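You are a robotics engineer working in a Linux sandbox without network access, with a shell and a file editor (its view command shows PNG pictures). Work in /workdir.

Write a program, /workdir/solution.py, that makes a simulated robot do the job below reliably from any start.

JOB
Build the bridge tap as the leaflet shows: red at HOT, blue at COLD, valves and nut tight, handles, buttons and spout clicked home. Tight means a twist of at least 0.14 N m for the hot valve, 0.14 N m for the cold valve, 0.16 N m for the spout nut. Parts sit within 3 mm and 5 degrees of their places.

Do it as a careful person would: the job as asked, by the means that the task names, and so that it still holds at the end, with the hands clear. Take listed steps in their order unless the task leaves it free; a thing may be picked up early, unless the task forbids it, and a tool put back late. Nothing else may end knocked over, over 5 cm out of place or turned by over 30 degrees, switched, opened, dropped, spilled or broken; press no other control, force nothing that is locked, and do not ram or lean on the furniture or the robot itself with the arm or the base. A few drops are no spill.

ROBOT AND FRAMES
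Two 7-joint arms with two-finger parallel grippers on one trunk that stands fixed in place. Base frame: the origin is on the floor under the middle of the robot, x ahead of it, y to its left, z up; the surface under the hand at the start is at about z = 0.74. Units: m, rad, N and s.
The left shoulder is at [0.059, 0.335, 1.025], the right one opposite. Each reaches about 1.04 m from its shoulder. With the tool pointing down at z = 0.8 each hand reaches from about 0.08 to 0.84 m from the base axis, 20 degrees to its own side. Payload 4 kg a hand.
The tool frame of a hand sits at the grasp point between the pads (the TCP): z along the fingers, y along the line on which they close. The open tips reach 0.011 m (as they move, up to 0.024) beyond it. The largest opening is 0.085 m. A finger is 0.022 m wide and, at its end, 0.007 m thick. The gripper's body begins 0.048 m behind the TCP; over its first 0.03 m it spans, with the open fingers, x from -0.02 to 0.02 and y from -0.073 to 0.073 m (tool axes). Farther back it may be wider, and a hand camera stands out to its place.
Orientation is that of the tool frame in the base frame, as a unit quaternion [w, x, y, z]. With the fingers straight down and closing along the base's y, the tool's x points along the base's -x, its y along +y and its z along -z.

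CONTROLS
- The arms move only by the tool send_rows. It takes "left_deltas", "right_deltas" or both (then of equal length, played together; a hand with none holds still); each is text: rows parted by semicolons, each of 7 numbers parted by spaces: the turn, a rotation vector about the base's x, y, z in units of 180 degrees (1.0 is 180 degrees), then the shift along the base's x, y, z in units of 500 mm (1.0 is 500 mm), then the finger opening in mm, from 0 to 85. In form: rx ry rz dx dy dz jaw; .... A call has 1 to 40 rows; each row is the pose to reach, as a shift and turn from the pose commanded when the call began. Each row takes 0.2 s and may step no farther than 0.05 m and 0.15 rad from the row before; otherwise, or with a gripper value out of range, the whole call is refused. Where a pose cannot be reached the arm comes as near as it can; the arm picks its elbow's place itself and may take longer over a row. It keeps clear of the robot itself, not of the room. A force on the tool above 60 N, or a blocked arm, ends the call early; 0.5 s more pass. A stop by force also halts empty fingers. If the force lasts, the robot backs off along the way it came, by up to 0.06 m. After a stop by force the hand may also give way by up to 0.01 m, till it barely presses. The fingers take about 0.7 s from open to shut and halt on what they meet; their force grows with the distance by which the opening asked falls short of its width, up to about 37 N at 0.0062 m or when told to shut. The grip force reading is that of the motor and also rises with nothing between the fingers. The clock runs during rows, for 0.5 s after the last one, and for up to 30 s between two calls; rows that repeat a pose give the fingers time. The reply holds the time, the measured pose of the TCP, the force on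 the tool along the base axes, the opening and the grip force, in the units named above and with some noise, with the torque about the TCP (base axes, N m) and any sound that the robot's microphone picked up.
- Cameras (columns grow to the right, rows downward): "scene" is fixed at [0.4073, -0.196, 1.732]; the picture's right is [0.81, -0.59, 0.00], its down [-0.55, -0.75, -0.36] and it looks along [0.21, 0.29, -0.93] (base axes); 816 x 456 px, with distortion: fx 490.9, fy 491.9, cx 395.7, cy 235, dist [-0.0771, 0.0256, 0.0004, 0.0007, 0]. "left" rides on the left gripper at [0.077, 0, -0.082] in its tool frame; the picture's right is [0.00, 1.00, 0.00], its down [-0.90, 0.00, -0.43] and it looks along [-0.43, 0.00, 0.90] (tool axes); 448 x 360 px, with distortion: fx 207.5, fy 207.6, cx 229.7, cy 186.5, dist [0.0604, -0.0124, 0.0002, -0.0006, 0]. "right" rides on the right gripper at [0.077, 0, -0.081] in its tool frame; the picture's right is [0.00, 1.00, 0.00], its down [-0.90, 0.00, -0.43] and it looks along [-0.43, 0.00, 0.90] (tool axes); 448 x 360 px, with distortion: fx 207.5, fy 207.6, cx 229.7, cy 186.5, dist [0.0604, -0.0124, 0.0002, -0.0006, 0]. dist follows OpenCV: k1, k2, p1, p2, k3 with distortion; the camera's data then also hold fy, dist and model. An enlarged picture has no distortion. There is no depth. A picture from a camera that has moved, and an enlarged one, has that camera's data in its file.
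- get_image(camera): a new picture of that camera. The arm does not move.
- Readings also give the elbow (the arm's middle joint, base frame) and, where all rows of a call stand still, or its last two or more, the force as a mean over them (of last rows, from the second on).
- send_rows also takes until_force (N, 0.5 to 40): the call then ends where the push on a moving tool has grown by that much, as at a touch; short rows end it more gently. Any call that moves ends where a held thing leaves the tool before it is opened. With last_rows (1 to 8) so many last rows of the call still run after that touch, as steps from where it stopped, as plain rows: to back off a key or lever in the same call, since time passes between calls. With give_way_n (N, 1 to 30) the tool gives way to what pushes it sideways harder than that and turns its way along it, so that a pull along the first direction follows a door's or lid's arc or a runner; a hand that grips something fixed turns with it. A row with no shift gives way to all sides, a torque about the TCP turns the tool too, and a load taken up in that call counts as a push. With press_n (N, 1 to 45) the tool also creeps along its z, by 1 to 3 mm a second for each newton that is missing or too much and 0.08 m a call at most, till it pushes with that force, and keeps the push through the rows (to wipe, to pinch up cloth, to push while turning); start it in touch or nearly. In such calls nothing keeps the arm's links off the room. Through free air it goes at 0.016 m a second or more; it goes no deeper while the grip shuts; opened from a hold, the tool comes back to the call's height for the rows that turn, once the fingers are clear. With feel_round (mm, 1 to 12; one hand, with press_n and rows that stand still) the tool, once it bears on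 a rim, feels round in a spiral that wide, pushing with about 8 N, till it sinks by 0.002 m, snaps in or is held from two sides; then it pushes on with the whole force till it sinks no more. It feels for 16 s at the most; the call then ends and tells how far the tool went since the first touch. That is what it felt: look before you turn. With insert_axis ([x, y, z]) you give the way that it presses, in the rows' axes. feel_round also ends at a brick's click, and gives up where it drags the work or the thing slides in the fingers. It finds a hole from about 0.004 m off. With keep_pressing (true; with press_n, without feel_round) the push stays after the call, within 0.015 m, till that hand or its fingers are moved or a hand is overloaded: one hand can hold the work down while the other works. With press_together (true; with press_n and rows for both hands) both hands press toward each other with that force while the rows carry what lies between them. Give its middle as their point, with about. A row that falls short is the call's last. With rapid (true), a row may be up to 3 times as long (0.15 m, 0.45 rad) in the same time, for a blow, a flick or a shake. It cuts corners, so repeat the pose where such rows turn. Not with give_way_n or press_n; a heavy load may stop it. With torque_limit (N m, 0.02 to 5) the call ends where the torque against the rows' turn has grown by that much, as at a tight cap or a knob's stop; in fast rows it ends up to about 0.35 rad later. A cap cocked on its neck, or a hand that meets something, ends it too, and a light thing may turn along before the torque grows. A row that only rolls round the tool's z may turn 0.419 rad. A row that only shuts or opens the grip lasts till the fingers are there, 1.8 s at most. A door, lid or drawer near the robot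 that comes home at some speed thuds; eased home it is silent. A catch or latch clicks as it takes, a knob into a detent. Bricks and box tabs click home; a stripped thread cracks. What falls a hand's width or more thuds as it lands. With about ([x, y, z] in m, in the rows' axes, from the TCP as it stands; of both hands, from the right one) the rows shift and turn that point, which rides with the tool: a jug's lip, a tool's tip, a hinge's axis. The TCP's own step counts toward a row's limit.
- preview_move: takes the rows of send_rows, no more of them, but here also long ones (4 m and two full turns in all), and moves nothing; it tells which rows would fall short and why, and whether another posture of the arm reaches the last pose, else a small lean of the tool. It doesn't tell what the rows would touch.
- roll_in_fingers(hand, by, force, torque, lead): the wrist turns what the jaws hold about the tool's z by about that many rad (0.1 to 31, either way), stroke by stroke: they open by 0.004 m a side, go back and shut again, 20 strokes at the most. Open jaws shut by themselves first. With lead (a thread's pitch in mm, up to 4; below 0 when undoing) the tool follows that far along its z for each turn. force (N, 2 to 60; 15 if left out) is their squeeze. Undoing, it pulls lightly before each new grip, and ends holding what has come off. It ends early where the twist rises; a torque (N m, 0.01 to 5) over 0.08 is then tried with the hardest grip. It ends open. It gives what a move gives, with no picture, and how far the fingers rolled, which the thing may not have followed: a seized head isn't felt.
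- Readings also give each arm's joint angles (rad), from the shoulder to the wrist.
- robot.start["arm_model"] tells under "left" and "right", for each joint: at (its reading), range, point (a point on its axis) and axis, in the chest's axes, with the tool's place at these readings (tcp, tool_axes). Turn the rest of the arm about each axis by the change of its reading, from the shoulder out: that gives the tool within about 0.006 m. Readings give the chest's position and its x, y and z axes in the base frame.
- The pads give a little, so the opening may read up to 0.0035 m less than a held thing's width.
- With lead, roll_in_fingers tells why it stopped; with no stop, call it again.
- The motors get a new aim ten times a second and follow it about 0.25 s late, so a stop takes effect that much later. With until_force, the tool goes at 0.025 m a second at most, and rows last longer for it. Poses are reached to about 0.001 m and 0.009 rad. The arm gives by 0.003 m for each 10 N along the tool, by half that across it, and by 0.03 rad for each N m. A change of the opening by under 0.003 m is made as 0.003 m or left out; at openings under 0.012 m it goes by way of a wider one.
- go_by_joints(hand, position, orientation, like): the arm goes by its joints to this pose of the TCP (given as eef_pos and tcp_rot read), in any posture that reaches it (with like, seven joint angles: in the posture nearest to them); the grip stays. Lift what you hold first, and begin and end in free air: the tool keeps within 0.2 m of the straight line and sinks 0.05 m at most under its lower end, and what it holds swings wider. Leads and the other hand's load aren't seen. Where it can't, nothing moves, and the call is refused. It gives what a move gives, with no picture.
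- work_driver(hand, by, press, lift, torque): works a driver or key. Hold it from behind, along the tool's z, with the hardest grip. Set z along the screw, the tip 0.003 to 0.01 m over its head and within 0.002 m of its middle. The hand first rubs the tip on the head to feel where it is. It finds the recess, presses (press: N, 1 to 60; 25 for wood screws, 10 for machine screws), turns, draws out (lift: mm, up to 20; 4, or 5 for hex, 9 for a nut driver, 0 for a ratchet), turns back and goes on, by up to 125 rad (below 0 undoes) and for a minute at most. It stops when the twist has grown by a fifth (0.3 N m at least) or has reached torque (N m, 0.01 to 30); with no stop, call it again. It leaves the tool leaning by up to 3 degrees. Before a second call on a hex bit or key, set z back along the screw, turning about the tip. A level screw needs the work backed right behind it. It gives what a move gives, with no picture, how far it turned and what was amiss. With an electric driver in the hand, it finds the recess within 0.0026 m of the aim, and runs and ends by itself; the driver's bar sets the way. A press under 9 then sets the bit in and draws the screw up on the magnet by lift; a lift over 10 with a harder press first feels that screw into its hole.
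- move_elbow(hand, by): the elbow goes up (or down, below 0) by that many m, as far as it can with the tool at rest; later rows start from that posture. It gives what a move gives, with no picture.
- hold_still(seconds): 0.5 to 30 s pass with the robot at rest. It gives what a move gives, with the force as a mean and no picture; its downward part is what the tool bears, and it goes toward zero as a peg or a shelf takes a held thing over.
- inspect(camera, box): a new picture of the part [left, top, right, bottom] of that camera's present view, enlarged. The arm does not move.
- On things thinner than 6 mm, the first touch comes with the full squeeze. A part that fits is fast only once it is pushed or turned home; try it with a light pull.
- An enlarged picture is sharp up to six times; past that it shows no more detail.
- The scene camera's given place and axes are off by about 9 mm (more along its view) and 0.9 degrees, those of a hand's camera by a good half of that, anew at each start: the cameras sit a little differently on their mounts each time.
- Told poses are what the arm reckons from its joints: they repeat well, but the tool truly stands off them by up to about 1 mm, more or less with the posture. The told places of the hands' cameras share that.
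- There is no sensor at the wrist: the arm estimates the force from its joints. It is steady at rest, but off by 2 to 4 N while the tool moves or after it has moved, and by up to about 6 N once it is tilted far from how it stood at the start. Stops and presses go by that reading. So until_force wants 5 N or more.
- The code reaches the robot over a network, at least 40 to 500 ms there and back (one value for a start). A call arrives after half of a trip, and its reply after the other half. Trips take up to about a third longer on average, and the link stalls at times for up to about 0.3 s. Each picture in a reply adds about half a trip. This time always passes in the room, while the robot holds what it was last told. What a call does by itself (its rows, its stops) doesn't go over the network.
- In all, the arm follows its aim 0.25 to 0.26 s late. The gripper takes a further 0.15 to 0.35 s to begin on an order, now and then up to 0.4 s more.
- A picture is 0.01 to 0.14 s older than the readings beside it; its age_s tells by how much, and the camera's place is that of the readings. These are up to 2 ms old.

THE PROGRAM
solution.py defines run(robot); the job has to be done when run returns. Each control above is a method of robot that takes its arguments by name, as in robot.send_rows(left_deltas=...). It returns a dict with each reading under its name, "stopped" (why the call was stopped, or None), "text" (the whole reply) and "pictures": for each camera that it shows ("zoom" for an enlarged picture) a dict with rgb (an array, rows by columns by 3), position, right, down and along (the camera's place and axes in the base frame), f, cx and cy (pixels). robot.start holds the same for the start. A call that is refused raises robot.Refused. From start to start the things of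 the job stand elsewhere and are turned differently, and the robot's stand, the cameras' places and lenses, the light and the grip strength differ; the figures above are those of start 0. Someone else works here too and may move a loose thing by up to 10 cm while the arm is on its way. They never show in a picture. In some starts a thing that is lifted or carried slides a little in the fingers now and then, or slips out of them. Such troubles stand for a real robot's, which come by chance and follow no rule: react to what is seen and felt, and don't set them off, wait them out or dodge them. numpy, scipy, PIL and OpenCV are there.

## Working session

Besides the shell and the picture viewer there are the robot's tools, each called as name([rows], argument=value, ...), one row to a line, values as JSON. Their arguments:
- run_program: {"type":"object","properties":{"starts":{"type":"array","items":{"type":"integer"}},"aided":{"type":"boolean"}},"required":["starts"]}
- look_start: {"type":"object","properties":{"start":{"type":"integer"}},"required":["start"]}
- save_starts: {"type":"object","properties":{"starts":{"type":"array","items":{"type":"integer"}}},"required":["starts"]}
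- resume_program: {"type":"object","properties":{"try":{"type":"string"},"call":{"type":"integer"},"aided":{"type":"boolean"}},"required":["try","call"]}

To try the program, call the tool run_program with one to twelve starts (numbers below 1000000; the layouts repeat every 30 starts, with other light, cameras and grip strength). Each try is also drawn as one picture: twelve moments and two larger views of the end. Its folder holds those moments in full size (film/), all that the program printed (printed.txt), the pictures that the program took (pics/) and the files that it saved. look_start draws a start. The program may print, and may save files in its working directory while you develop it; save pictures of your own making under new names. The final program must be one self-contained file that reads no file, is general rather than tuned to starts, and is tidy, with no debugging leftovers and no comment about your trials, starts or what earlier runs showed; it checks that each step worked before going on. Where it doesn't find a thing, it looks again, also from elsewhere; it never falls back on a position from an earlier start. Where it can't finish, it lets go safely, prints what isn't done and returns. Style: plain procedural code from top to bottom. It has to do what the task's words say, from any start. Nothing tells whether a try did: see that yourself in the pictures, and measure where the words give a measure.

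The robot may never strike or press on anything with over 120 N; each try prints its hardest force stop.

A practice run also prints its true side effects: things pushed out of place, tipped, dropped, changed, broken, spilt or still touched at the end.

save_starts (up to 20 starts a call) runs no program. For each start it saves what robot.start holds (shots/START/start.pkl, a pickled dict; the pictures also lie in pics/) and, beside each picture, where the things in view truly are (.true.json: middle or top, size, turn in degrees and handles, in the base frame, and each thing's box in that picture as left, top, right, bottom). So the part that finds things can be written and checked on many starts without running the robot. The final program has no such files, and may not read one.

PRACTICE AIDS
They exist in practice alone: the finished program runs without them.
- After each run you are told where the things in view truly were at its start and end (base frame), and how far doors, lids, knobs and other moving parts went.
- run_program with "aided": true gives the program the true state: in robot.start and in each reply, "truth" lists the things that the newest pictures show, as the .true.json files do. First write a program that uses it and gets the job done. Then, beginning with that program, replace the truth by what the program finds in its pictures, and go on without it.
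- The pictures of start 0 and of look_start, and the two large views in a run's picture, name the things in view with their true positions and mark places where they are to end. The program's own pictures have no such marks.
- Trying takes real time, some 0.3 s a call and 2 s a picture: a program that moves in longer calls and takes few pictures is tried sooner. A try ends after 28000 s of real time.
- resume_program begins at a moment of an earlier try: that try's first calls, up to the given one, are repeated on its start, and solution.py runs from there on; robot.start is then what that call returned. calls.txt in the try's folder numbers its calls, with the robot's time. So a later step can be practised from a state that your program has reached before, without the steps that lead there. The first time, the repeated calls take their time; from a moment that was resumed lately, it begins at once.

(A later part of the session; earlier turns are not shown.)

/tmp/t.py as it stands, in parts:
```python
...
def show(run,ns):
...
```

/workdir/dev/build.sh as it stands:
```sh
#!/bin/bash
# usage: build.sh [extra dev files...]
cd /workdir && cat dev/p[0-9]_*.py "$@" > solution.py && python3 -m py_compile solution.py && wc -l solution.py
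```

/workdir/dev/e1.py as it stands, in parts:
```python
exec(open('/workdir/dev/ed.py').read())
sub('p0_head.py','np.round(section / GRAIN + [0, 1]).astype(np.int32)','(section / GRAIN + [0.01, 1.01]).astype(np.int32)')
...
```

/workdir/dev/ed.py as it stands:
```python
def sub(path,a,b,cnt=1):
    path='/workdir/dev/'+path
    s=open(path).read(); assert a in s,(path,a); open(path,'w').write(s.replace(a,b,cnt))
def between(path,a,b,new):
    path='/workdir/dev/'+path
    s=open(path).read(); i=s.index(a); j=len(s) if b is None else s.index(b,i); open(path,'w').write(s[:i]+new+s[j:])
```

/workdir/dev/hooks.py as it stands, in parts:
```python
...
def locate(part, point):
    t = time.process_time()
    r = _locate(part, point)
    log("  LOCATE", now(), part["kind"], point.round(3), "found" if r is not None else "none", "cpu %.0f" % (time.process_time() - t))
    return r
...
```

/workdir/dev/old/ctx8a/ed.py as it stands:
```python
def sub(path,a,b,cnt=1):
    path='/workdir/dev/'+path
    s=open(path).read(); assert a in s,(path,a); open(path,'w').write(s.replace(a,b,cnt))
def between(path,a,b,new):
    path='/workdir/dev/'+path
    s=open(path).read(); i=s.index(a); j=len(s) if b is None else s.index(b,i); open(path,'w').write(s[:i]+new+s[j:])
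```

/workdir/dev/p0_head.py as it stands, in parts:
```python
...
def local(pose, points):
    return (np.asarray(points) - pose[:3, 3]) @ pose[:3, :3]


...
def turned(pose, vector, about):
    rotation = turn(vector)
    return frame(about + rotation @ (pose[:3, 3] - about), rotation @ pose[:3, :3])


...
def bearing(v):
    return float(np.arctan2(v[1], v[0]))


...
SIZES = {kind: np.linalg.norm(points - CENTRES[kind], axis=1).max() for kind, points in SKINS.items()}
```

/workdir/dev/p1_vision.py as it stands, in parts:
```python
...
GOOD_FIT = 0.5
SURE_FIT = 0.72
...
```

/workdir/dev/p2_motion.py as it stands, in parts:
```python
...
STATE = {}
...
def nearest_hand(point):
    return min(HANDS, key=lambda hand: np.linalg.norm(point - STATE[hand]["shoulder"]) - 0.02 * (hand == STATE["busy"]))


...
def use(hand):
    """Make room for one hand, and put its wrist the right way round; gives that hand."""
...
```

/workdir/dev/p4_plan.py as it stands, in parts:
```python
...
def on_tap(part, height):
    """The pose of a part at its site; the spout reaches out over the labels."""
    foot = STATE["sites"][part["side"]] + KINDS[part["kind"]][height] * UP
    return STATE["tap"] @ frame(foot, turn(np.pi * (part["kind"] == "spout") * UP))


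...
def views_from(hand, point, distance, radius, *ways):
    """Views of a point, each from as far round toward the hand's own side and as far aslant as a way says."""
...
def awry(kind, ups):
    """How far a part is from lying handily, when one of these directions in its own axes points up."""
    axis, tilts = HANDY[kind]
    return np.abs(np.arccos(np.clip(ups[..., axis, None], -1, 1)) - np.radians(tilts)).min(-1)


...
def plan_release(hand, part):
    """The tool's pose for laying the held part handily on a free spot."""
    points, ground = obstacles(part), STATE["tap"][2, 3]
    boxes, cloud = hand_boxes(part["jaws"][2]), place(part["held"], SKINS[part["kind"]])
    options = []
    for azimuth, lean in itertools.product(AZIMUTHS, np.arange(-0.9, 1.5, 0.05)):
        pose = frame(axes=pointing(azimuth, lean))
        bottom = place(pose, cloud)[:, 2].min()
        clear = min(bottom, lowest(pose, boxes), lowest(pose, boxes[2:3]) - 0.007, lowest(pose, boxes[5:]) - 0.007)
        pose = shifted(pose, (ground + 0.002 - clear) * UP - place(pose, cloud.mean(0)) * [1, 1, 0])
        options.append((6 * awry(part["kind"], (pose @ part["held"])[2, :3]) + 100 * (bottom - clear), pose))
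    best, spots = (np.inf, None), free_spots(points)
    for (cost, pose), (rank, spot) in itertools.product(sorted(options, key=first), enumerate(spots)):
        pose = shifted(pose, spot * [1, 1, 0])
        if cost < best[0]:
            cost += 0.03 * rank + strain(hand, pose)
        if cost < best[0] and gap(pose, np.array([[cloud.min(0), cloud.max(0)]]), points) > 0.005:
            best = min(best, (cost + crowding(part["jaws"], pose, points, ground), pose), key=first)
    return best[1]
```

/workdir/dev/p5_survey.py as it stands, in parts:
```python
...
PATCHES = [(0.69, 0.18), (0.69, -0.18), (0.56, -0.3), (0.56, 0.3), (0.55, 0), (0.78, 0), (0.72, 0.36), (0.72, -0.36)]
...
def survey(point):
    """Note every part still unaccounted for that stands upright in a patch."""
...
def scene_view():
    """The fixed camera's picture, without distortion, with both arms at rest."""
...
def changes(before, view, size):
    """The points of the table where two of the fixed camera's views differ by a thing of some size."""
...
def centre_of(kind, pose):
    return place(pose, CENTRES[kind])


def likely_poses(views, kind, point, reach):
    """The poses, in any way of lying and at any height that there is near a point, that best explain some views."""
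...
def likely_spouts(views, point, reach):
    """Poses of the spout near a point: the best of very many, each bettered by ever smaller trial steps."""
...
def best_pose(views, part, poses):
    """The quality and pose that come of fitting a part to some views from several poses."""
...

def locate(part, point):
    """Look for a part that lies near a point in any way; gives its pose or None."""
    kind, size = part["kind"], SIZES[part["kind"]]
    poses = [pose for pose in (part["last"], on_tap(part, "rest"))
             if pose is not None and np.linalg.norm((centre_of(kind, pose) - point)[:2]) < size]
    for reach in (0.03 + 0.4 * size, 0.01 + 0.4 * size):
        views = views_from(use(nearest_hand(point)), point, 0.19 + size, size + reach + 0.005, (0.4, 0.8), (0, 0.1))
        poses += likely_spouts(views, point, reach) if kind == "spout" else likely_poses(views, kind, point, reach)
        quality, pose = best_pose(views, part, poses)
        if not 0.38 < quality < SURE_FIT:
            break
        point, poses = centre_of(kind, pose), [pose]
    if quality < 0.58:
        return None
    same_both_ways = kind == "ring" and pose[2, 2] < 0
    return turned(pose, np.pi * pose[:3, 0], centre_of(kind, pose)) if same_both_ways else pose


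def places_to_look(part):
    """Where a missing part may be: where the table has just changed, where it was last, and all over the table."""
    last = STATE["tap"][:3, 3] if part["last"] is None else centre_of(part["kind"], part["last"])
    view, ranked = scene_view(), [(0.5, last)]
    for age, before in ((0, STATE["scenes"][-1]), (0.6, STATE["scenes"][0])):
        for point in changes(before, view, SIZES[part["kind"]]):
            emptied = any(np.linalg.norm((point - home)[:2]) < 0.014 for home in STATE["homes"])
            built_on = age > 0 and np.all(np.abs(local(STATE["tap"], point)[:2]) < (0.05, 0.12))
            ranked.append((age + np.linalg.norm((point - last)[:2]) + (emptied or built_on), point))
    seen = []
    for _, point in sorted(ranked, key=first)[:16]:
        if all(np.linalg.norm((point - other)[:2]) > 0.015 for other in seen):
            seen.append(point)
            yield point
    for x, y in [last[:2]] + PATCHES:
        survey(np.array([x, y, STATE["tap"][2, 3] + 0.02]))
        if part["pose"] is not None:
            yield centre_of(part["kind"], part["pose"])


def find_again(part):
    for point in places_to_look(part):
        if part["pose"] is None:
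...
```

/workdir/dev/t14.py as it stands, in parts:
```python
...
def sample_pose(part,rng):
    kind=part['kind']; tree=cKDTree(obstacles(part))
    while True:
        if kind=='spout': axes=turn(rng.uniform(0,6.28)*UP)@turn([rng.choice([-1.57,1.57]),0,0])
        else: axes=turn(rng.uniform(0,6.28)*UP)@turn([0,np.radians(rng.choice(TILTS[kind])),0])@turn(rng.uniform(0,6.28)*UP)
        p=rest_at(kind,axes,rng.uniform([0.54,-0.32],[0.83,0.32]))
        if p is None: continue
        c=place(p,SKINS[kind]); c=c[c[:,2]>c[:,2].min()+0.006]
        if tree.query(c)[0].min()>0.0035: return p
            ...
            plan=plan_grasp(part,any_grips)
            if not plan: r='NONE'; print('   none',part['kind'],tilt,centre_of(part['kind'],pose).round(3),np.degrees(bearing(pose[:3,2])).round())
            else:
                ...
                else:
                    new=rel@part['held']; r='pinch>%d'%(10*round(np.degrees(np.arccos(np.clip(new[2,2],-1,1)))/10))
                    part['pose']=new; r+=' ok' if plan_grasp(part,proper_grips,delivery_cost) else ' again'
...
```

```bash
cd /workdir; cat > /tmp/e6.py <<'EOF'
exec(open('/workdir/dev/ed.py').read())
P='p5_survey.py'
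between(P,'def locate(',None,'''def locate(part, point):
    """Look for a part that lies near a point in any way; gives the quality and pose of what fits best."""
    kind, size, found = part["kind"], SIZES[part["kind"]], []
    poses = [pose for pose in (part["last"], on_tap(part, "rest"))
             if pose is not None and np.linalg.norm((centre_of(kind, pose) - point)[:2]) < size]
    for reach, ways in ((0.03 + 0.4 * size, ((0.4, 0.8), (0, 0.1))), (0.01 + 0.4 * size, ((-0.6, 0.7), (1.0, 0.3)))):
        views = views_from(use(nearest_hand(point)), point, 0.19 + size, size + reach + 0.005, *ways)
        poses += likely_spouts(views, point, reach) if kind == "spout" else likely_poses(views, kind, point, reach)
        quality, pose = best_pose(views, part, poses)
        if kind == "ring" and quality and pose[2, 2] < 0:
            pose = turned(pose, np.pi * pose[:3, 0], centre_of(kind, pose))
        found.append((quality, pose))
        if not 0.38 < quality < SURE_FIT:
            break
        point, poses = centre_of(kind, pose), [pose]
    return max(found, key=first)


def places_to_look(part, last):
    """Where a missing part may be: where the table has just changed, and where it was last."""
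    view, ranked, places = scene_view(), [(0.5, last)], []
    for age, before in ((0, STATE["scenes"][-1]), (0.6, STATE["scenes"][0])):
        for point in changes(before, view, SIZES[part["kind"]]):
            emptied = any(np.linalg.norm((point - home)[:2]) < 0.014 for home in STATE["homes"])
            built_on = age > 0 and np.all(np.abs(local(STATE["tap"], point)[:2]) < (0.05, 0.12))
            ranked.append((age + np.linalg.norm((point - last)[:2]) + (emptied or built_on), point))
    for _, point in sorted(ranked, key=first)[:16]:
        if all(np.linalg.norm((point - other)[:2]) > 0.015 for other in places):
            places.append(point)
    return places


def find_again(part):
    """Look for a part at its likely places, and then all over the table; tells whether it was found."""
    last = STATE["tap"][:3, 3] if part["last"] is None else centre_of(part["kind"], part["last"])
    best = 0, None
    for count, point in enumerate(places_to_look(part, last)):
        best = max(best, locate(part, point), key=first)
        # The longer nothing better turns up, the less a sighting has to show.
        if best[0] > max(0.6 - 0.025 * count, GOOD_FIT):
            break
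    if best[0] > GOOD_FIT:
        part["pose"] = best[1]
    for x, y in [last[:2]] + PATCHES:
        if part["pose"] is None:
            survey(np.array([x, y, STATE["tap"][2, 3] + 0.02]))
    return part["pose"] is not None
''')
sub('hooks.py','"found" if r is not None else "none"','"found" if r[0] > 0.5 else "none"')
sub('t14.py',"rng.uniform([0.54,-0.32],[0.83,0.32])","rng.uniform(*([[0.59,-0.17],[0.78,0.21]] if 'near' in sys.argv else [[0.54,-0.32],[0.83,0.32]]))")
sub('t14.py',"r='pinch>%d'%(10*round(np.degrees(np.arccos(np.clip(new[2,2],-1,1)))/10))","r='pinch'")
sub('t14.py',"print('   none',part['kind'],tilt,centre_of(part['kind'],pose).round(3),np.degrees(bearing(pose[:3,2])).round())","print('[%d'%tilt,*(centre_of(part['kind'],pose)*1e3).round().astype(int),'b%d]'%np.degrees(bearing(pose[:3,2])),end=' ')")
EOF
python3 /tmp/e6.py; dev/build.sh dev/hooks.py; (timeout 550 python3 dev/t14.py 0,2,4,5 50 near > /tmp/a.txt 2>&1 &) ; timeout 550 python3 dev/t14.py 9,6,10 50 near; sleep 20; cat /tmp/a.txt
```

```text
1884 solution.py
[180 703 56 771 b-85] [180 696 46 771 b-135] [180 714 14 771 b123] [46 751 20 761 b-37] [46 749 -52 761 b46] [180 696 26 771 b78] [90 698 45 774 b122] [180 685 14 771 b-8] [46 746 -30 761 b-54] [90 744 11 762 b47] [90 724 35 774 b119] [46 650 24 773 b-145] [46 721 -16 773 b-75] [90 691 -50 774 b111] [90 709 -1 774 b-58] [90 748 -80 762 b-58] [46 759 -53 761 b7] [180 673 35 771 b-78] [90 701 -14 774 b109] [46 742 29 761 b-16] [90 708 -36 774 b139] [180 760 -32 759 b36] [90 776 -90 762 b-54] [46 709 9 773 b-10] [46 758 -42 761 b39] button [((46, 'NONE'), 9), ((46, 'direct'), 4), ((46, 'pinch ok'), 2), ((90, 'NONE'), 9), ((90, 'direct'), 1), ((90, 'pinch ok'), 7), ((180, 'NONE'), 7), ((180, 'pinch ok'), 11)] 309s max 22
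[0 702 -49 776 b0] [180 774 -100 764 b165] [180 713 21 776 b9] [0 700 32 776 b0] [0 772 -88 764 b0] [0 696 -39 776 b0] [150 762 -59 769 b-67] handle [((0, 'NONE'), 4), ((0, 'direct'), 9), ((0, 'pinch ok'), 2), ((35, 'direct'), 6), ((35, 'pinch ok'), 3), ((150, 'NONE'), 1), ((150, 'pinch again'), 3), ((150, 'pinch ok'), 9), ((180, 'NONE'), 2), ((180, 'pinch ok'), 11)] 161s max 14
[90 696 -60 776 b-160] [90 702 -41 776 b-159] [97 769 -70 765 b29] [90 765 -60 764 b55] valve [((90, 'NONE'), 3), ((90, 'direct'), 9), ((90, 'pinch again'), 4), ((90, 'pinch ok'), 10), ((97, 'NONE'), 1), ((97, 'direct'), 10), ((97, 'pinch again'), 8), ((97, 'pinch ok'), 5)] 86s max 7
[180 759 -78 763 b-134] [180 775 -39 763 b-72] [180 762 -80 763 b70] [180 702 -51 775 b-37] [180 703 -33 775 b-146] [180 698 31 775 b-55] [0 694 34 775 b0] shroud [((0, 'NONE'), 1), ((0, 'direct'), 9), ((0, 'pinch ok'), 1), ((90, 'direct'), 6), ((90, 'pinch again'), 1), ((90, 'pinch ok'), 1), ((180, 'NONE'), 6), ((180, 'pinch again'), 6), ((180, 'pinch ok'), 19)] 209s max 17
[0 762 -20 755 b0] [0 660 20 767 b0] [0 751 -40 755 b0] [0 690 69 767 b0] [0 758 -12 755 b0] [0 773 -106 755 b0] [0 760 -119 755 b0] [0 712 37 767 b0] [0 666 -11 767 b0] [0 686 27 767 b0] [0 769 -50 755 b0] [0 754 3 755 b0] ring [((0, 'NONE'), 12), ((0, 'direct'), 38)] 126s max 21
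```

```bash
cd /workdir; python3 - <<'EOF'
exec(open('/workdir/dev/ed.py').read())
P='p4_plan.py'
sub(P,'''        options.append((6 * awry(part["kind"], (pose @ part["held"])[2, :3]) + 100 * (bottom - clear), pose))
''','''        axes = (pose @ part["held"])[:3, :3]
        # With its top toward the robot, a lying part is the easiest to take again.
        options.append((6 * awry(part["kind"], axes[2]) + 100 * (bottom - clear) + 0.6 * (1 + axes[0, 2]), pose))
''')
EOF
(timeout 550 python3 dev/t14.py 0,5 50 near > /tmp/a.txt 2>&1 &) ; timeout 550 python3 dev/t14.py 10,2 40; sleep 20; cat /tmp/a.txt | sed 's/\[[0-9][^]]*b[-0-9]*\] //g'
```

```text
spout [((90, 'direct askew'), 24), ((90, 'direct sq'), 7), ((90, 'pinch ok'), 9)] 22s max 3
[180 762 -59 763 b138] shroud [((0, 'direct'), 7), ((90, 'direct'), 16), ((180, 'NONE'), 1), ((180, 'pinch again'), 1), ((180, 'pinch ok'), 15)] 63s max 7
valve [((90, 'NONE'), 3), ((90, 'direct'), 9), ((90, 'pinch again'), 4), ((90, 'pinch ok'), 10), ((97, 'NONE'), 1), ((97, 'direct'), 10), ((97, 'pinch again'), 5), ((97, 'pinch ok'), 8)] 82s max 7
```

```bash
cd /workdir; ls; ls dev; wc -l dev/p*.py
```

```text
__pycache__
dev
pics
runs
shots
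solution.py
start0
build.sh
cal1.py
cal2.py
dims.py
drops.py
dv.py
e1.py
ed.py
geo.py
hooks.py
lib0.py
mont.py
old
p0_head.py
p1_vision.py
p2_motion.py
p3_tap.py
p4_plan.py
p5_survey.py
p6_steps.py
p7_fast.py
p8_run.py
refine.py
refine2.py
refine3.py
refine4.py
refine5.py
refine6.py
reg.py
resume.py
t1.py
t10.py
t11.py
t12.py
t13.py
t14.py
t15.py
t16.py
t2.py
t3.py
t4.py
t5.py
t6.py
t7.py
t8.py
t9.py
tr.py
which.py
x1.py
x2.py
x3.py
x4.py
x5.py
  164 dev/p0_head.py
  278 dev/p1_vision.py
  233 dev/p2_motion.py
   76 dev/p3_tap.py
  322 dev/p4_plan.py
  280 dev/p5_survey.py
  248 dev/p6_steps.py
   78 dev/p7_fast.py
   80 dev/p8_run.py
 1759 total
```

```bash
cd /workdir; cat dev/p0_head.py dev/p1_vision.py
```

```text
"""Build the bridge tap as its leaflet shows."""

import itertools

import cv2
import numpy as np
from scipy.optimize import least_squares
from scipy.spatial.transform import Rotation

MM = 0.001
UP = np.array([0.0, 0.0, 1.0])
GRAIN = 0.25 * MM


# ---------------------------------------------------------------- poses

def first(items):
    return items[0]


def unit(v):
    return v / np.maximum(np.linalg.norm(v, axis=-1, keepdims=True), 1e-12)


def turn(vector):
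    return Rotation.from_rotvec(vector).as_matrix()


def rotation_vector(matrix):
    return Rotation.from_matrix(matrix).as_rotvec()


def orthonormal(matrix):
    u, _, v = np.linalg.svd(matrix)
    return u @ v


def frame(position=(0, 0, 0), axes=np.eye(3)):
    pose = np.eye(4)
    pose[:3, :3], pose[:3, 3] = axes, position
    return pose


def place(pose, points):
    return np.asarray(points) @ pose[:3, :3].T + pose[:3, 3]


def local(pose, points):
    return (np.asarray(points) - pose[:3, 3]) @ pose[:3, :3]


def shifted(pose, shift):
    return frame(pose[:3, 3] + shift, pose[:3, :3])


def turned(pose, vector, about):
    rotation = turn(vector)
    return frame(about + rotation @ (pose[:3, 3] - about), rotation @ pose[:3, :3])


def swing(a, b):
    """The smallest turn that takes direction a to direction b."""
    cross = np.cross(a, b)
    return unit(cross) * np.arctan2(np.linalg.norm(cross), np.dot(a, b))


def bearing(v):
    return float(np.arctan2(v[1], v[0]))


def wrap(angle, period=2 * np.pi):
    return (angle + period / 2) % period - period / 2


# ---------------------------------------------------------------- the parts' shapes

def lathe(section, at=(0, 0, 0), axis=UP, rims=True, walls=True):
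    """A solid of revolution from its section [(radius, height), ...] in mm, listed anticlockwise."""
    section = np.array(section, float) * MM
    middle = (section[:, 1].min() + section[:, 1].max()) / 2
    mask = np.zeros(np.ceil(section.max(0) / GRAIN).astype(int)[::-1] + 4, np.uint8)
    cv2.fillPoly(mask, [(section / GRAIN + [0.01, 1.01]).astype(np.int32)], 1)
    mask = cv2.erode(mask, np.ones((3, 3), np.uint8)) > 0
    return {"frame": frame(np.array(at) * MM, turn(swing(UP, unit(np.array(axis, float))))), "mask": mask,
            "rims": [p for p in section if p[0] > 0 and rims], "section": section,
            "ball": (middle * UP, np.linalg.norm(section - [0, middle], axis=1).max()),
            "walls": [(p, q) for p, q in zip(section, section[1:]) if q[1] > p[1] and p[0] > 0 and walls]}


def rod(radius, start, end, **kind):
    length = np.linalg.norm(np.subtract(end, start))
    return lathe([(0, 0), (radius, 0), (radius, length), (0, length)], start, np.subtract(end, start), **kind)


def moved(shape, pose):
    return [dict(solid, frame=pose @ solid["frame"]) for solid in shape]


def middle_of(shape):
    """The point of a shape that its best edges lie around: the top of its first solid."""
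    return place(shape[0]["frame"], [0, 0, shape[0]["section"][:, 1].max()])


def fingertip(opening):
    """How far the fingertips reach beyond the TCP."""
    return float(np.interp(opening, [0, 0.012, 0.023, 0.042, 0.06, 0.085], [0.0233, 0.0242, 0.0241, 0.0224, 0.019, 0.011]))


def finger_boxes(opening):
    """The pads and links of both fingers as boxes in the tool's axes."""
    inner, tip = opening / 2, fingertip(opening)
    boxes = [np.array([[-0.0115, inner, tip - 0.04], [0.0115, inner + 0.008, tip]]),
             np.array([[-0.009, inner + 0.007, tip - 0.04], [0.009, inner + 0.016, tip - 0.008]]),
             np.array([[-0.02, inner + 0.002, tip - 0.075], [0.02, inner + 0.03, tip - 0.037]])]
    return np.array(boxes + [np.sort(box * [1, -1, 1], axis=0) for box in boxes])


def box_points(boxes, spacing):
    """Points that fill some boxes."""
    return np.vstack([np.mgrid[[slice(a, b, int(2 + (b - a) / spacing) * 1j) for a, b in box.T]].reshape(3, -1).T
                      for box in boxes])


def circle(radius, height, count):
    angles = np.linspace(0, 2 * np.pi, count, endpoint=False)
    return np.c_[radius * np.cos(angles), radius * np.sin(angles), np.full(count, height)]


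def skin(shape, spacing=6 * MM):
    """Points spread over a shape's surface."""
    return np.vstack([place(solid["frame"], circle(r, h, int(1 + 2 * np.pi * r / spacing)))
                      for solid in shape for p, q in zip(solid["section"], np.roll(solid["section"], -1, 0))
                      for r, h in np.linspace(p, q, int(1 + np.linalg.norm(q - p) / spacing), endpoint=False)])


ARCH = [(55 - 55 * np.cos(a), 0, 89.3 + 55 * np.sin(a)) for a in np.linspace(0, np.pi, 11)]
TUBE = np.array([(0, 0, z) for z in range(0, 85, 15)] + ARCH + [(110, 0, 71.5)]) * MM
SPOKE = [(0, 0), (3.4, 0), (5.4, 4), (3.5, 18.5), (0, 18.5)]
# The first two solids of each shape are round about its upright axis, and show even when it is in its holder.
SHAPES = {
    "valve": [lathe([(0, 34.8), (10.4, 34.8), (10.4, 38), (0, 38)]),
              lathe([(0, 38), (4, 38), (4, 59), (3, 60), (0, 60)]),
              lathe([(0, 0), (7.8, 0), (9.7, 2.1), (9.9, 5.4), (10, 19.4), (0, 19.4)]),
              rod(13, (0, 0, 19.4), (0, 0, 34.8), rims=False, walls=False)],
    "shroud": [lathe([(16, 0), (20.5, 0), (20.5, 18.8), (15, 24), (4.5, 24), (4.5, 18), (14.4, 18.9), (14.4, 1.4)])],
    "ring": [lathe([(16.4, 0), (21, 0), (21, 8), (16.4, 8), (15.3, 6.9), (15.3, 1.1)])],
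    "nut": [lathe([(16.3, 0), (20.5, 0), (20.5, 16), (10.95, 16), (9.45, 14.5), (9.45, 12.2), (16.3, 12.2)])],
    "handle": [lathe([(5.35, 18.2), (12, 18.2), (12, 26), (6.35, 26), (5.35, 25)]),
               lathe([(4.3, 0), (12, 0), (12, 18.2), (4.3, 18.2)])]
              + [lathe(SPOKE, (29 * x, 29 * y, 11.7), (-x, -y, 0)) for x, y in ((1, 0), (0, 1), (-1, 0), (0, -1))],
    "button": [lathe([(0, 0), (4.8, 0), (4.8, 6), (11, 6), (11, 14), (9, 16), (0, 16)])],
    "spout": [lathe([(0, 30), (12.5, 30), (12.5, 33.9), (8.8, 35.8), (0, 35.8)]),
              rod(8.8, (0, 0, 35.8), ARCH[0], rims=False),
              lathe([(0, 0), (7, 0), (8.9, 1.5), (8.9, 30), (0, 30)]),
              rod(10.6, (110, 0, 71.5), ARCH[-1])]
             + [rod(8.8, a, b, rims=False) for a, b in zip(ARCH, ARCH[1:])],
    "column": [lathe([(9.6, 37), (21, 37), (21, 62), (11.7, 62), (9.6, 60.8)])],
    "boss": [lathe([(8.7, 66), (15, 66), (15, 83), (10.4, 83), (8.7, 82)]),
             rod(21, (0, 0, 60), (0, 0, 66))],
}
SKINS = {kind: skin(shape) for kind, shape in SHAPES.items()}
CENTRES = {kind: (points.min(0) + points.max(0)) / 2 for kind, points in SKINS.items()}
SIZES = {kind: np.linalg.norm(points - CENTRES[kind], axis=1).max() for kind, points in SKINS.items()}

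# ---------------------------------------------------------------- seeing

LEVEL = [0.01, 0.01, 1e-5, 1e-5, 1e-5, 0.1]
FREE = [0.005, 0.005, 0.005, 0.05, 0.05, 0.1]
LOOSE = [0.01, 0.01, 0.01, 0.2, 0.2, 0.2]
GOOD_FIT = 0.5
SURE_FIT = 0.72
HOP = np.array([0.002, 0.002, 0.002, 0.035, 0.035, 0.035])


def camera_pose(picture):
    return frame(picture["position"], orthonormal(np.array([picture[k] for k in ("right", "down", "along")], float).T))


def make_view(picture, told, mount, screens):
    """An enlarged picture with its camera's told pose, the mount's error, and the poses and boxes that hide things."""
    rgb = cv2.GaussianBlur(picture["rgb"].astype(np.float32), (0, 0), 0.8)
    view = {"told": told, "f": picture["f"], "middle": np.array([picture["cx"], picture["cy"]]),
            "rgb": rgb, "image": np.sqrt(rgb + 8), "screens": screens}
    remount(view, mount)
    return view


def shrunk(view, scale):
    """A coarser copy of a view."""
    image = cv2.resize(view["image"], None, fx=scale, fy=scale, interpolation=cv2.INTER_AREA)
    return {"camera": view["camera"], "f": view["f"] * scale, "middle": (view["middle"] + 0.5) * scale - 0.5,
            "image": image, "screens": view["screens"]}


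def remount(view, mount):
    view["camera"] = view["told"] @ frame(mount[:3], turn(mount[3:]))


def project(view, points):
    q = local(view["camera"], points)
    return q[..., :2] / np.maximum(q[..., 2:], 1e-3) * view["f"] + view["middle"]


def on_plane(view, pixel, z):
    ray = view["camera"][:3, :3] @ np.append((np.asarray(pixel) - view["middle"]) / view["f"], 1)
    return view["camera"][:3, 3] + ray * (z - view["camera"][2, 3]) / min(ray[2], -0.05)


def in_picture(view, uv, margin=3):
    rows, columns = view["image"].shape[:2]
    return np.all((uv > margin) & (uv < [columns - 1 - margin, rows - 1 - margin]), axis=-1)


def sample(image, uv):
    uv = uv.astype(np.float32)
    return cv2.remap(image, uv[..., 0], uv[..., 1], cv2.INTER_LINEAR, borderMode=cv2.BORDER_REPLICATE)


def redness(view, points):
    """The usual colour at some points: above zero where they are red, below it where they are blue."""
    rgb = sample(view["rgb"], project(view, points)[None])[0]
    return float(np.median((rgb[:, 0] - rgb[:, 2]) / (rgb.sum(1) + 1)))


def edge_maps(view):
    """For each of twelve directions, how well an edge runs across it near each pixel."""
    if "edges" not in view:
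        gx = cv2.Sobel(view["image"], cv2.CV_32F, 1, 0, scale=1 / 8)
        gy = cv2.Sobel(view["image"], cv2.CV_32F, 0, 1, scale=1 / 8)
        a, b, power = (gx * gx - gy * gy).sum(-1), 2 * (gx * gy).sum(-1), (gx * gx + gy * gy).sum(-1)
        strength = power / (power + 0.02)
        maps = []
        for angle in np.arange(12) * np.pi / 12:
            match = np.clip((a * np.cos(2 * angle) + b * np.sin(2 * angle)) / (power + 1e-6), 0, 1)
            maps.append(cv2.GaussianBlur((strength * match ** 3).astype(np.float32), (0, 0), 0.8))
        view["edges"] = np.array(maps) - 0.5 * np.mean(maps, axis=0)
    return view["edges"]


def solid_lines(solid, eye, spacing):
    """Points and tangents along the rims and limbs of one solid, seen from eye in its own axes."""
    points, tangents = [], []
    for r, h in solid["rims"]:
        rim = circle(r, h, max(12, int(2 * np.pi * r / spacing)))
        along = rim[:, [1, 0, 2]] * [-1 / r, 1 / r, 0]
        seen_length = np.cumsum(np.sqrt(1 - (along * unit(eye - rim)).sum(1) ** 2))
        kept = np.diff(np.round(seen_length), prepend=0) > 0
        points.append(rim[kept])
        tangents.append(along[kept])
    for (r0, h0), (r1, h1) in solid["walls"]:
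        cosine = (r0 + (r1 - r0) * (eye[2] - h0) / (h1 - h0)) / max(np.hypot(eye[0], eye[1]), 1e-6)
        if abs(cosine) < 1:
            for a in np.arctan2(eye[1], eye[0]) + np.array([1, -1]) * np.arccos(cosine):
                ends = np.array([[r * np.cos(a), r * np.sin(a), h] for r, h in ((r0, h0), (r1, h1))])
                n = round(np.linalg.norm(np.cross(ends[1] - ends[0], unit(eye - ends[0]))) / spacing)
                points.append(ends[0] + ((np.arange(n) + 0.5) / max(n, 1))[:, None] * (ends[1] - ends[0]))
                tangents.append(np.tile(unit(ends[1] - ends[0]), (n, 1)))
    return points, tangents


def within(solid, points):
    """Which of some points, in the solid's own axes, lie inside it."""
    r = (np.hypot(points[..., 0], points[..., 1]) / GRAIN).astype(int)
    h = np.floor(points[..., 2] / GRAIN).astype(int) + 1
    rows, columns = solid["mask"].shape
    return solid["mask"][np.clip(h, 0, rows - 1), np.minimum(r, columns - 1)]


def behind_solid(solid, pose, eye, points):
    """Which of some points a solid at a pose hides from an eye."""
    eye, points = local(pose, eye), local(pose, points)
    (centre, radius), rays = solid["ball"], unit(eye - points)
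    nearest = ((centre - points) * rays).sum(1)
    half = np.sqrt(np.maximum(radius ** 2 + nearest ** 2 - ((centre - points) ** 2).sum(1), 0))
    hidden = (half > 0) & (nearest + half > MM)
    if hidden.any():
        enter, leave = np.maximum(nearest - half, 0.9 * MM)[hidden, None], (nearest + half)[hidden, None]
        steps = enter * (leave / enter) ** np.linspace(0, 1, 24)
        hidden[hidden] = within(solid, points[hidden, None] + steps[..., None] * rays[hidden, None]).any(1)
    return hidden


def behind_boxes(boxes, pose, eye, points):
    """Which of some points the boxes at a pose hide from an eye."""
    eye, points = local(pose, eye), local(pose, points)
    crossings = (boxes[:, :, None] - eye) / (points - eye + 1e-9)
    enter, leave = crossings.min(1).max(-1), crossings.max(1).min(-1)
    return ((enter < leave) & (enter < 1) & (leave > 0)).any(0)


def outline(view, shape, pose, others=(), pixels=4):
    """The visible edge points of a shape and their tangents, in the shape's own axes."""
    eye = local(pose, view["camera"][:3, 3])
    spacing = pixels * np.linalg.norm(eye) / view["f"]
    points, tangents = [], []
    for solid in shape:
        for p, t in zip(*solid_lines(solid, local(solid["frame"], eye), spacing)):
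            points.append(place(solid["frame"], p))
            tangents.append(t @ solid["frame"][:3, :3].T)
    points, tangents = np.vstack(points), np.vstack(tangents)
    world = place(pose, points)
    hidden = np.zeros(len(world), bool)
    for screen, boxes in view["screens"]:
        hidden |= behind_boxes(boxes, screen, view["camera"][:3, 3], world)
    for other, other_pose in [(shape, pose), *others]:
        for solid in other:
            hidden |= behind_solid(solid, other_pose @ solid["frame"], view["camera"][:3, 3], world)
    return points[~hidden], tangents[~hidden]


def image_normals(view, pose, points, tangents):
    uv = project(view, place(pose, points))
    along = unit(project(view, place(pose, points + 1e-4 * tangents)) - uv)
    return uv, along, along[:, ::-1] * [1, -1]


def shift_scores(view, shape, pose, others, reach):
    """How well an outline lies on the edges of a view, for every shift of up to reach pixels."""
    uv, _, across = image_normals(view, pose, *outline(view, shape, pose, others))
    channels = np.round(np.arctan2(across[:, 1], across[:, 0]) * 12 / np.pi).astype(int) % 12
    maps, size = edge_maps(view), 2 * reach + 1
    total = np.zeros((size, size), np.float32)
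    rows, columns = maps[0].shape
    for k, (u, v) in zip(channels, np.round(uv).astype(int) - reach):
        u0, v0, u1, v1 = max(u, 0), max(v, 0), min(u + size, columns), min(v + size, rows)
        if u1 > u0 and v1 > v0:
            total[v0 - v:v1 - v, u0 - u:u1 - u] += maps[k][v0:v1, u0:u1]
    return total / max(len(uv), 40)


def search(view, shape, pose, reach, others=(), level=True):
    """The best score and pose among the shifts of a pose by up to reach pixels."""
    score = shift_scores(view, shape, pose, others, reach)
    v, u = np.unravel_index(score.argmax(), score.shape)
    middle = place(pose, middle_of(shape))
    pixel = project(view, middle) + [u - reach, v - reach]
    if level:
        spot = on_plane(view, pixel, middle[2])
    else:
        depth = local(view["camera"], middle)[2]
        spot = place(view["camera"], np.append((pixel - view["middle"]) / view["f"], 1) * depth)
    return float(score[v, u]), shifted(pose, spot - middle)


def search_together(views, shape, pose, shifts, pixels):
    """The best score and pose among a table of shifts, which move the outline in each view by its table of pixels."""
    reach = int(np.abs(pixels).max()) + 2
    score = sum(sample(shift_scores(view, shape, pose, (), reach), uv + reach) for view, uv in zip(views, pixels))
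    return float(score.max()), shifted(pose, shifts.reshape(-1, 3)[score.argmax()])


def best_of(view, shape, poses, reach, **options):
    """The best score and pose among the shifts of several poses by up to reach metres."""
    depth = local(view["camera"], place(poses[0], middle_of(shape)))[2]
    pixels = min(int(2 + reach * view["f"] / max(depth, 0.05)), 200)
    return max((search(view, shape, pose, pixels, **options) for pose in poses), key=first)


def scan(view, shape, rests, cell=90):
    """For each cell of a view, the best score and pose of a shape that lies there in one of the rest poses."""
    rows, columns = view["image"].shape[:2]
    found = []
    for pixel in np.mgrid[cell // 2:columns:cell, cell // 2:rows:cell].reshape(2, -1).T:
        middles = [place(rest, middle_of(shape)) for rest in rests]
        poses = [shifted(rest, on_plane(view, pixel, middle[2]) - middle) for rest, middle in zip(rests, middles)]
        found.append(max((search(view, shape, pose, cell // 2) for pose in poses), key=first))
    return sorted(found, key=first, reverse=True)


def nearest_edges(view, uv, along, across, reach):
    """For each pixel, the offset along its normal to the likeliest edge, and whether there is one."""
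    s = np.arange(-reach - 1, reach + 1.01, 0.5)
    line = uv[:, None] + s[:, None] * across[:, None]
    profile = sum(sample(view["image"], line + k * along[:, None]) for k in (-1.5, 0, 1.5)) / 3
    slope = np.linalg.norm(profile[:, 2:] - profile[:, :-2], axis=-1)
    before, at, after, s = slope[:, :-2], slope[:, 1:-1], slope[:, 2:], s[2:-2]
    merit = (at >= after) * (at > before) * np.minimum(at, 0.6) * np.exp(-0.5 * (s / (0.6 * reach)) ** 2)
    pick = np.arange(len(uv)), merit.argmax(1)
    a, b, c = before[pick], at[pick], after[pick]
    return s[pick[1]] + 0.25 * (a - c) / np.minimum(a - 2 * b + c, -1e-6), (merit[pick] > 0) & (b > 0.12)


def edge_equations(view, shape, pose, others, reach):
    """How the edges near an outline ask its pose to change; also the share of it that lies on them, and where."""
    points, tangents = outline(view, shape, pose, others)
    uv, along, across = image_normals(view, pose, points, tangents)
    seen = in_picture(view, uv)
    if seen.sum() < 40:
        return np.zeros((6, 6)), np.zeros(6), 0.0, None
    points, uv, along, across = points[seen], uv[seen], along[seen], across[seen]
    offset, found = nearest_edges(view, uv, along, across, reach)
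    world = place(pose, points)
    slope = np.stack([((project(view, world + 1e-5 * d) - uv) * across).sum(1) / 1e-5 for d in np.eye(3)], 1)
    jacobian = np.c_[slope, np.cross(world - place(pose, middle_of(shape)), slope)]
    weighted = jacobian.T * found / (1 + (offset / (0.3 * reach)) ** 2) * 40 / len(uv)
    good = found & (np.abs(offset) < 0.9)
    match = view, points[good], (uv + offset[:, None] * across)[good], across[good]
    return weighted @ jacobian, weighted @ offset, float(good.mean()), match


def fit(views, shape, pose, spread, others=(), prior=None):
    """Refine a pose on the edges in some views; spread says how far it may shift and turn from the prior.

    Gives the share of the outline that lies on edges, the pose, and the edges matched in each view.
    """
    prior = pose if prior is None else prior
    centre, stiffness = middle_of(shape), np.diag(np.power(spread, -2.0))
    for reach in (6, 4, 3, 2, 2):
        left, right, shares, matches = zip(*(edge_equations(view, shape, pose, others, reach) for view in views))
        middle = place(pose, centre)
        drift = np.r_[place(prior, centre) - middle, rotation_vector(prior[:3, :3] @ pose[:3, :3].T)]
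        step = np.linalg.solve(stiffness + sum(left), stiffness @ drift + sum(right))
        pose = shifted(turned(pose, step[3:], middle), step[:3])
    return float(np.mean(shares)), pose, list(matches)


def fit_hard(views, shape, pose, spread, others=(), prior=None):
    """Fit; where that is poor, also by way of coarser copies of the views, and from poses round the best so far."""
    prior = pose if prior is None else prior
    best = fit(views, shape, pose, spread, others, prior)[:2]
    if best[0] < SURE_FIT:
        for scale in (0.25, 0.5):
            pose = fit([shrunk(view, scale) for view in views], shape, pose, spread, others, prior)[1]
        best = max(best, fit(views, shape, pose, spread, others, prior)[:2], key=first)
    for hop in np.vstack([np.diag(HOP), -np.diag(HOP)] * 2):
        if 0.25 < best[0] < SURE_FIT:
            pose = shifted(turned(best[1], hop[3:], place(best[1], middle_of(shape))), hop[:3])
            best = max(best, fit(views, shape, pose, spread, others, prior)[:2], key=first)
    return best


def measure(views, shape, poses, reach, others=(), effort=fit_hard):
    """The quality and pose of a thing that lies about as in one of the poses, as high and as tilted unless plainly not."""
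    pose = best_of(views[-1], shape, poses, reach, others=others)[1]
    level = fit(views, shape, pose, LEVEL, others)[:2]
    free = (effort if level[0] < SURE_FIT else fit)(views, shape, pose, FREE, others)[:2]
    return free if free[0] > level[0] + 0.12 else level


def spun(pose, angles):
    """A pose, turned about its own axis by each of the angles."""
    return [pose @ frame(axes=turn(angle * UP)) for angle in angles]
```

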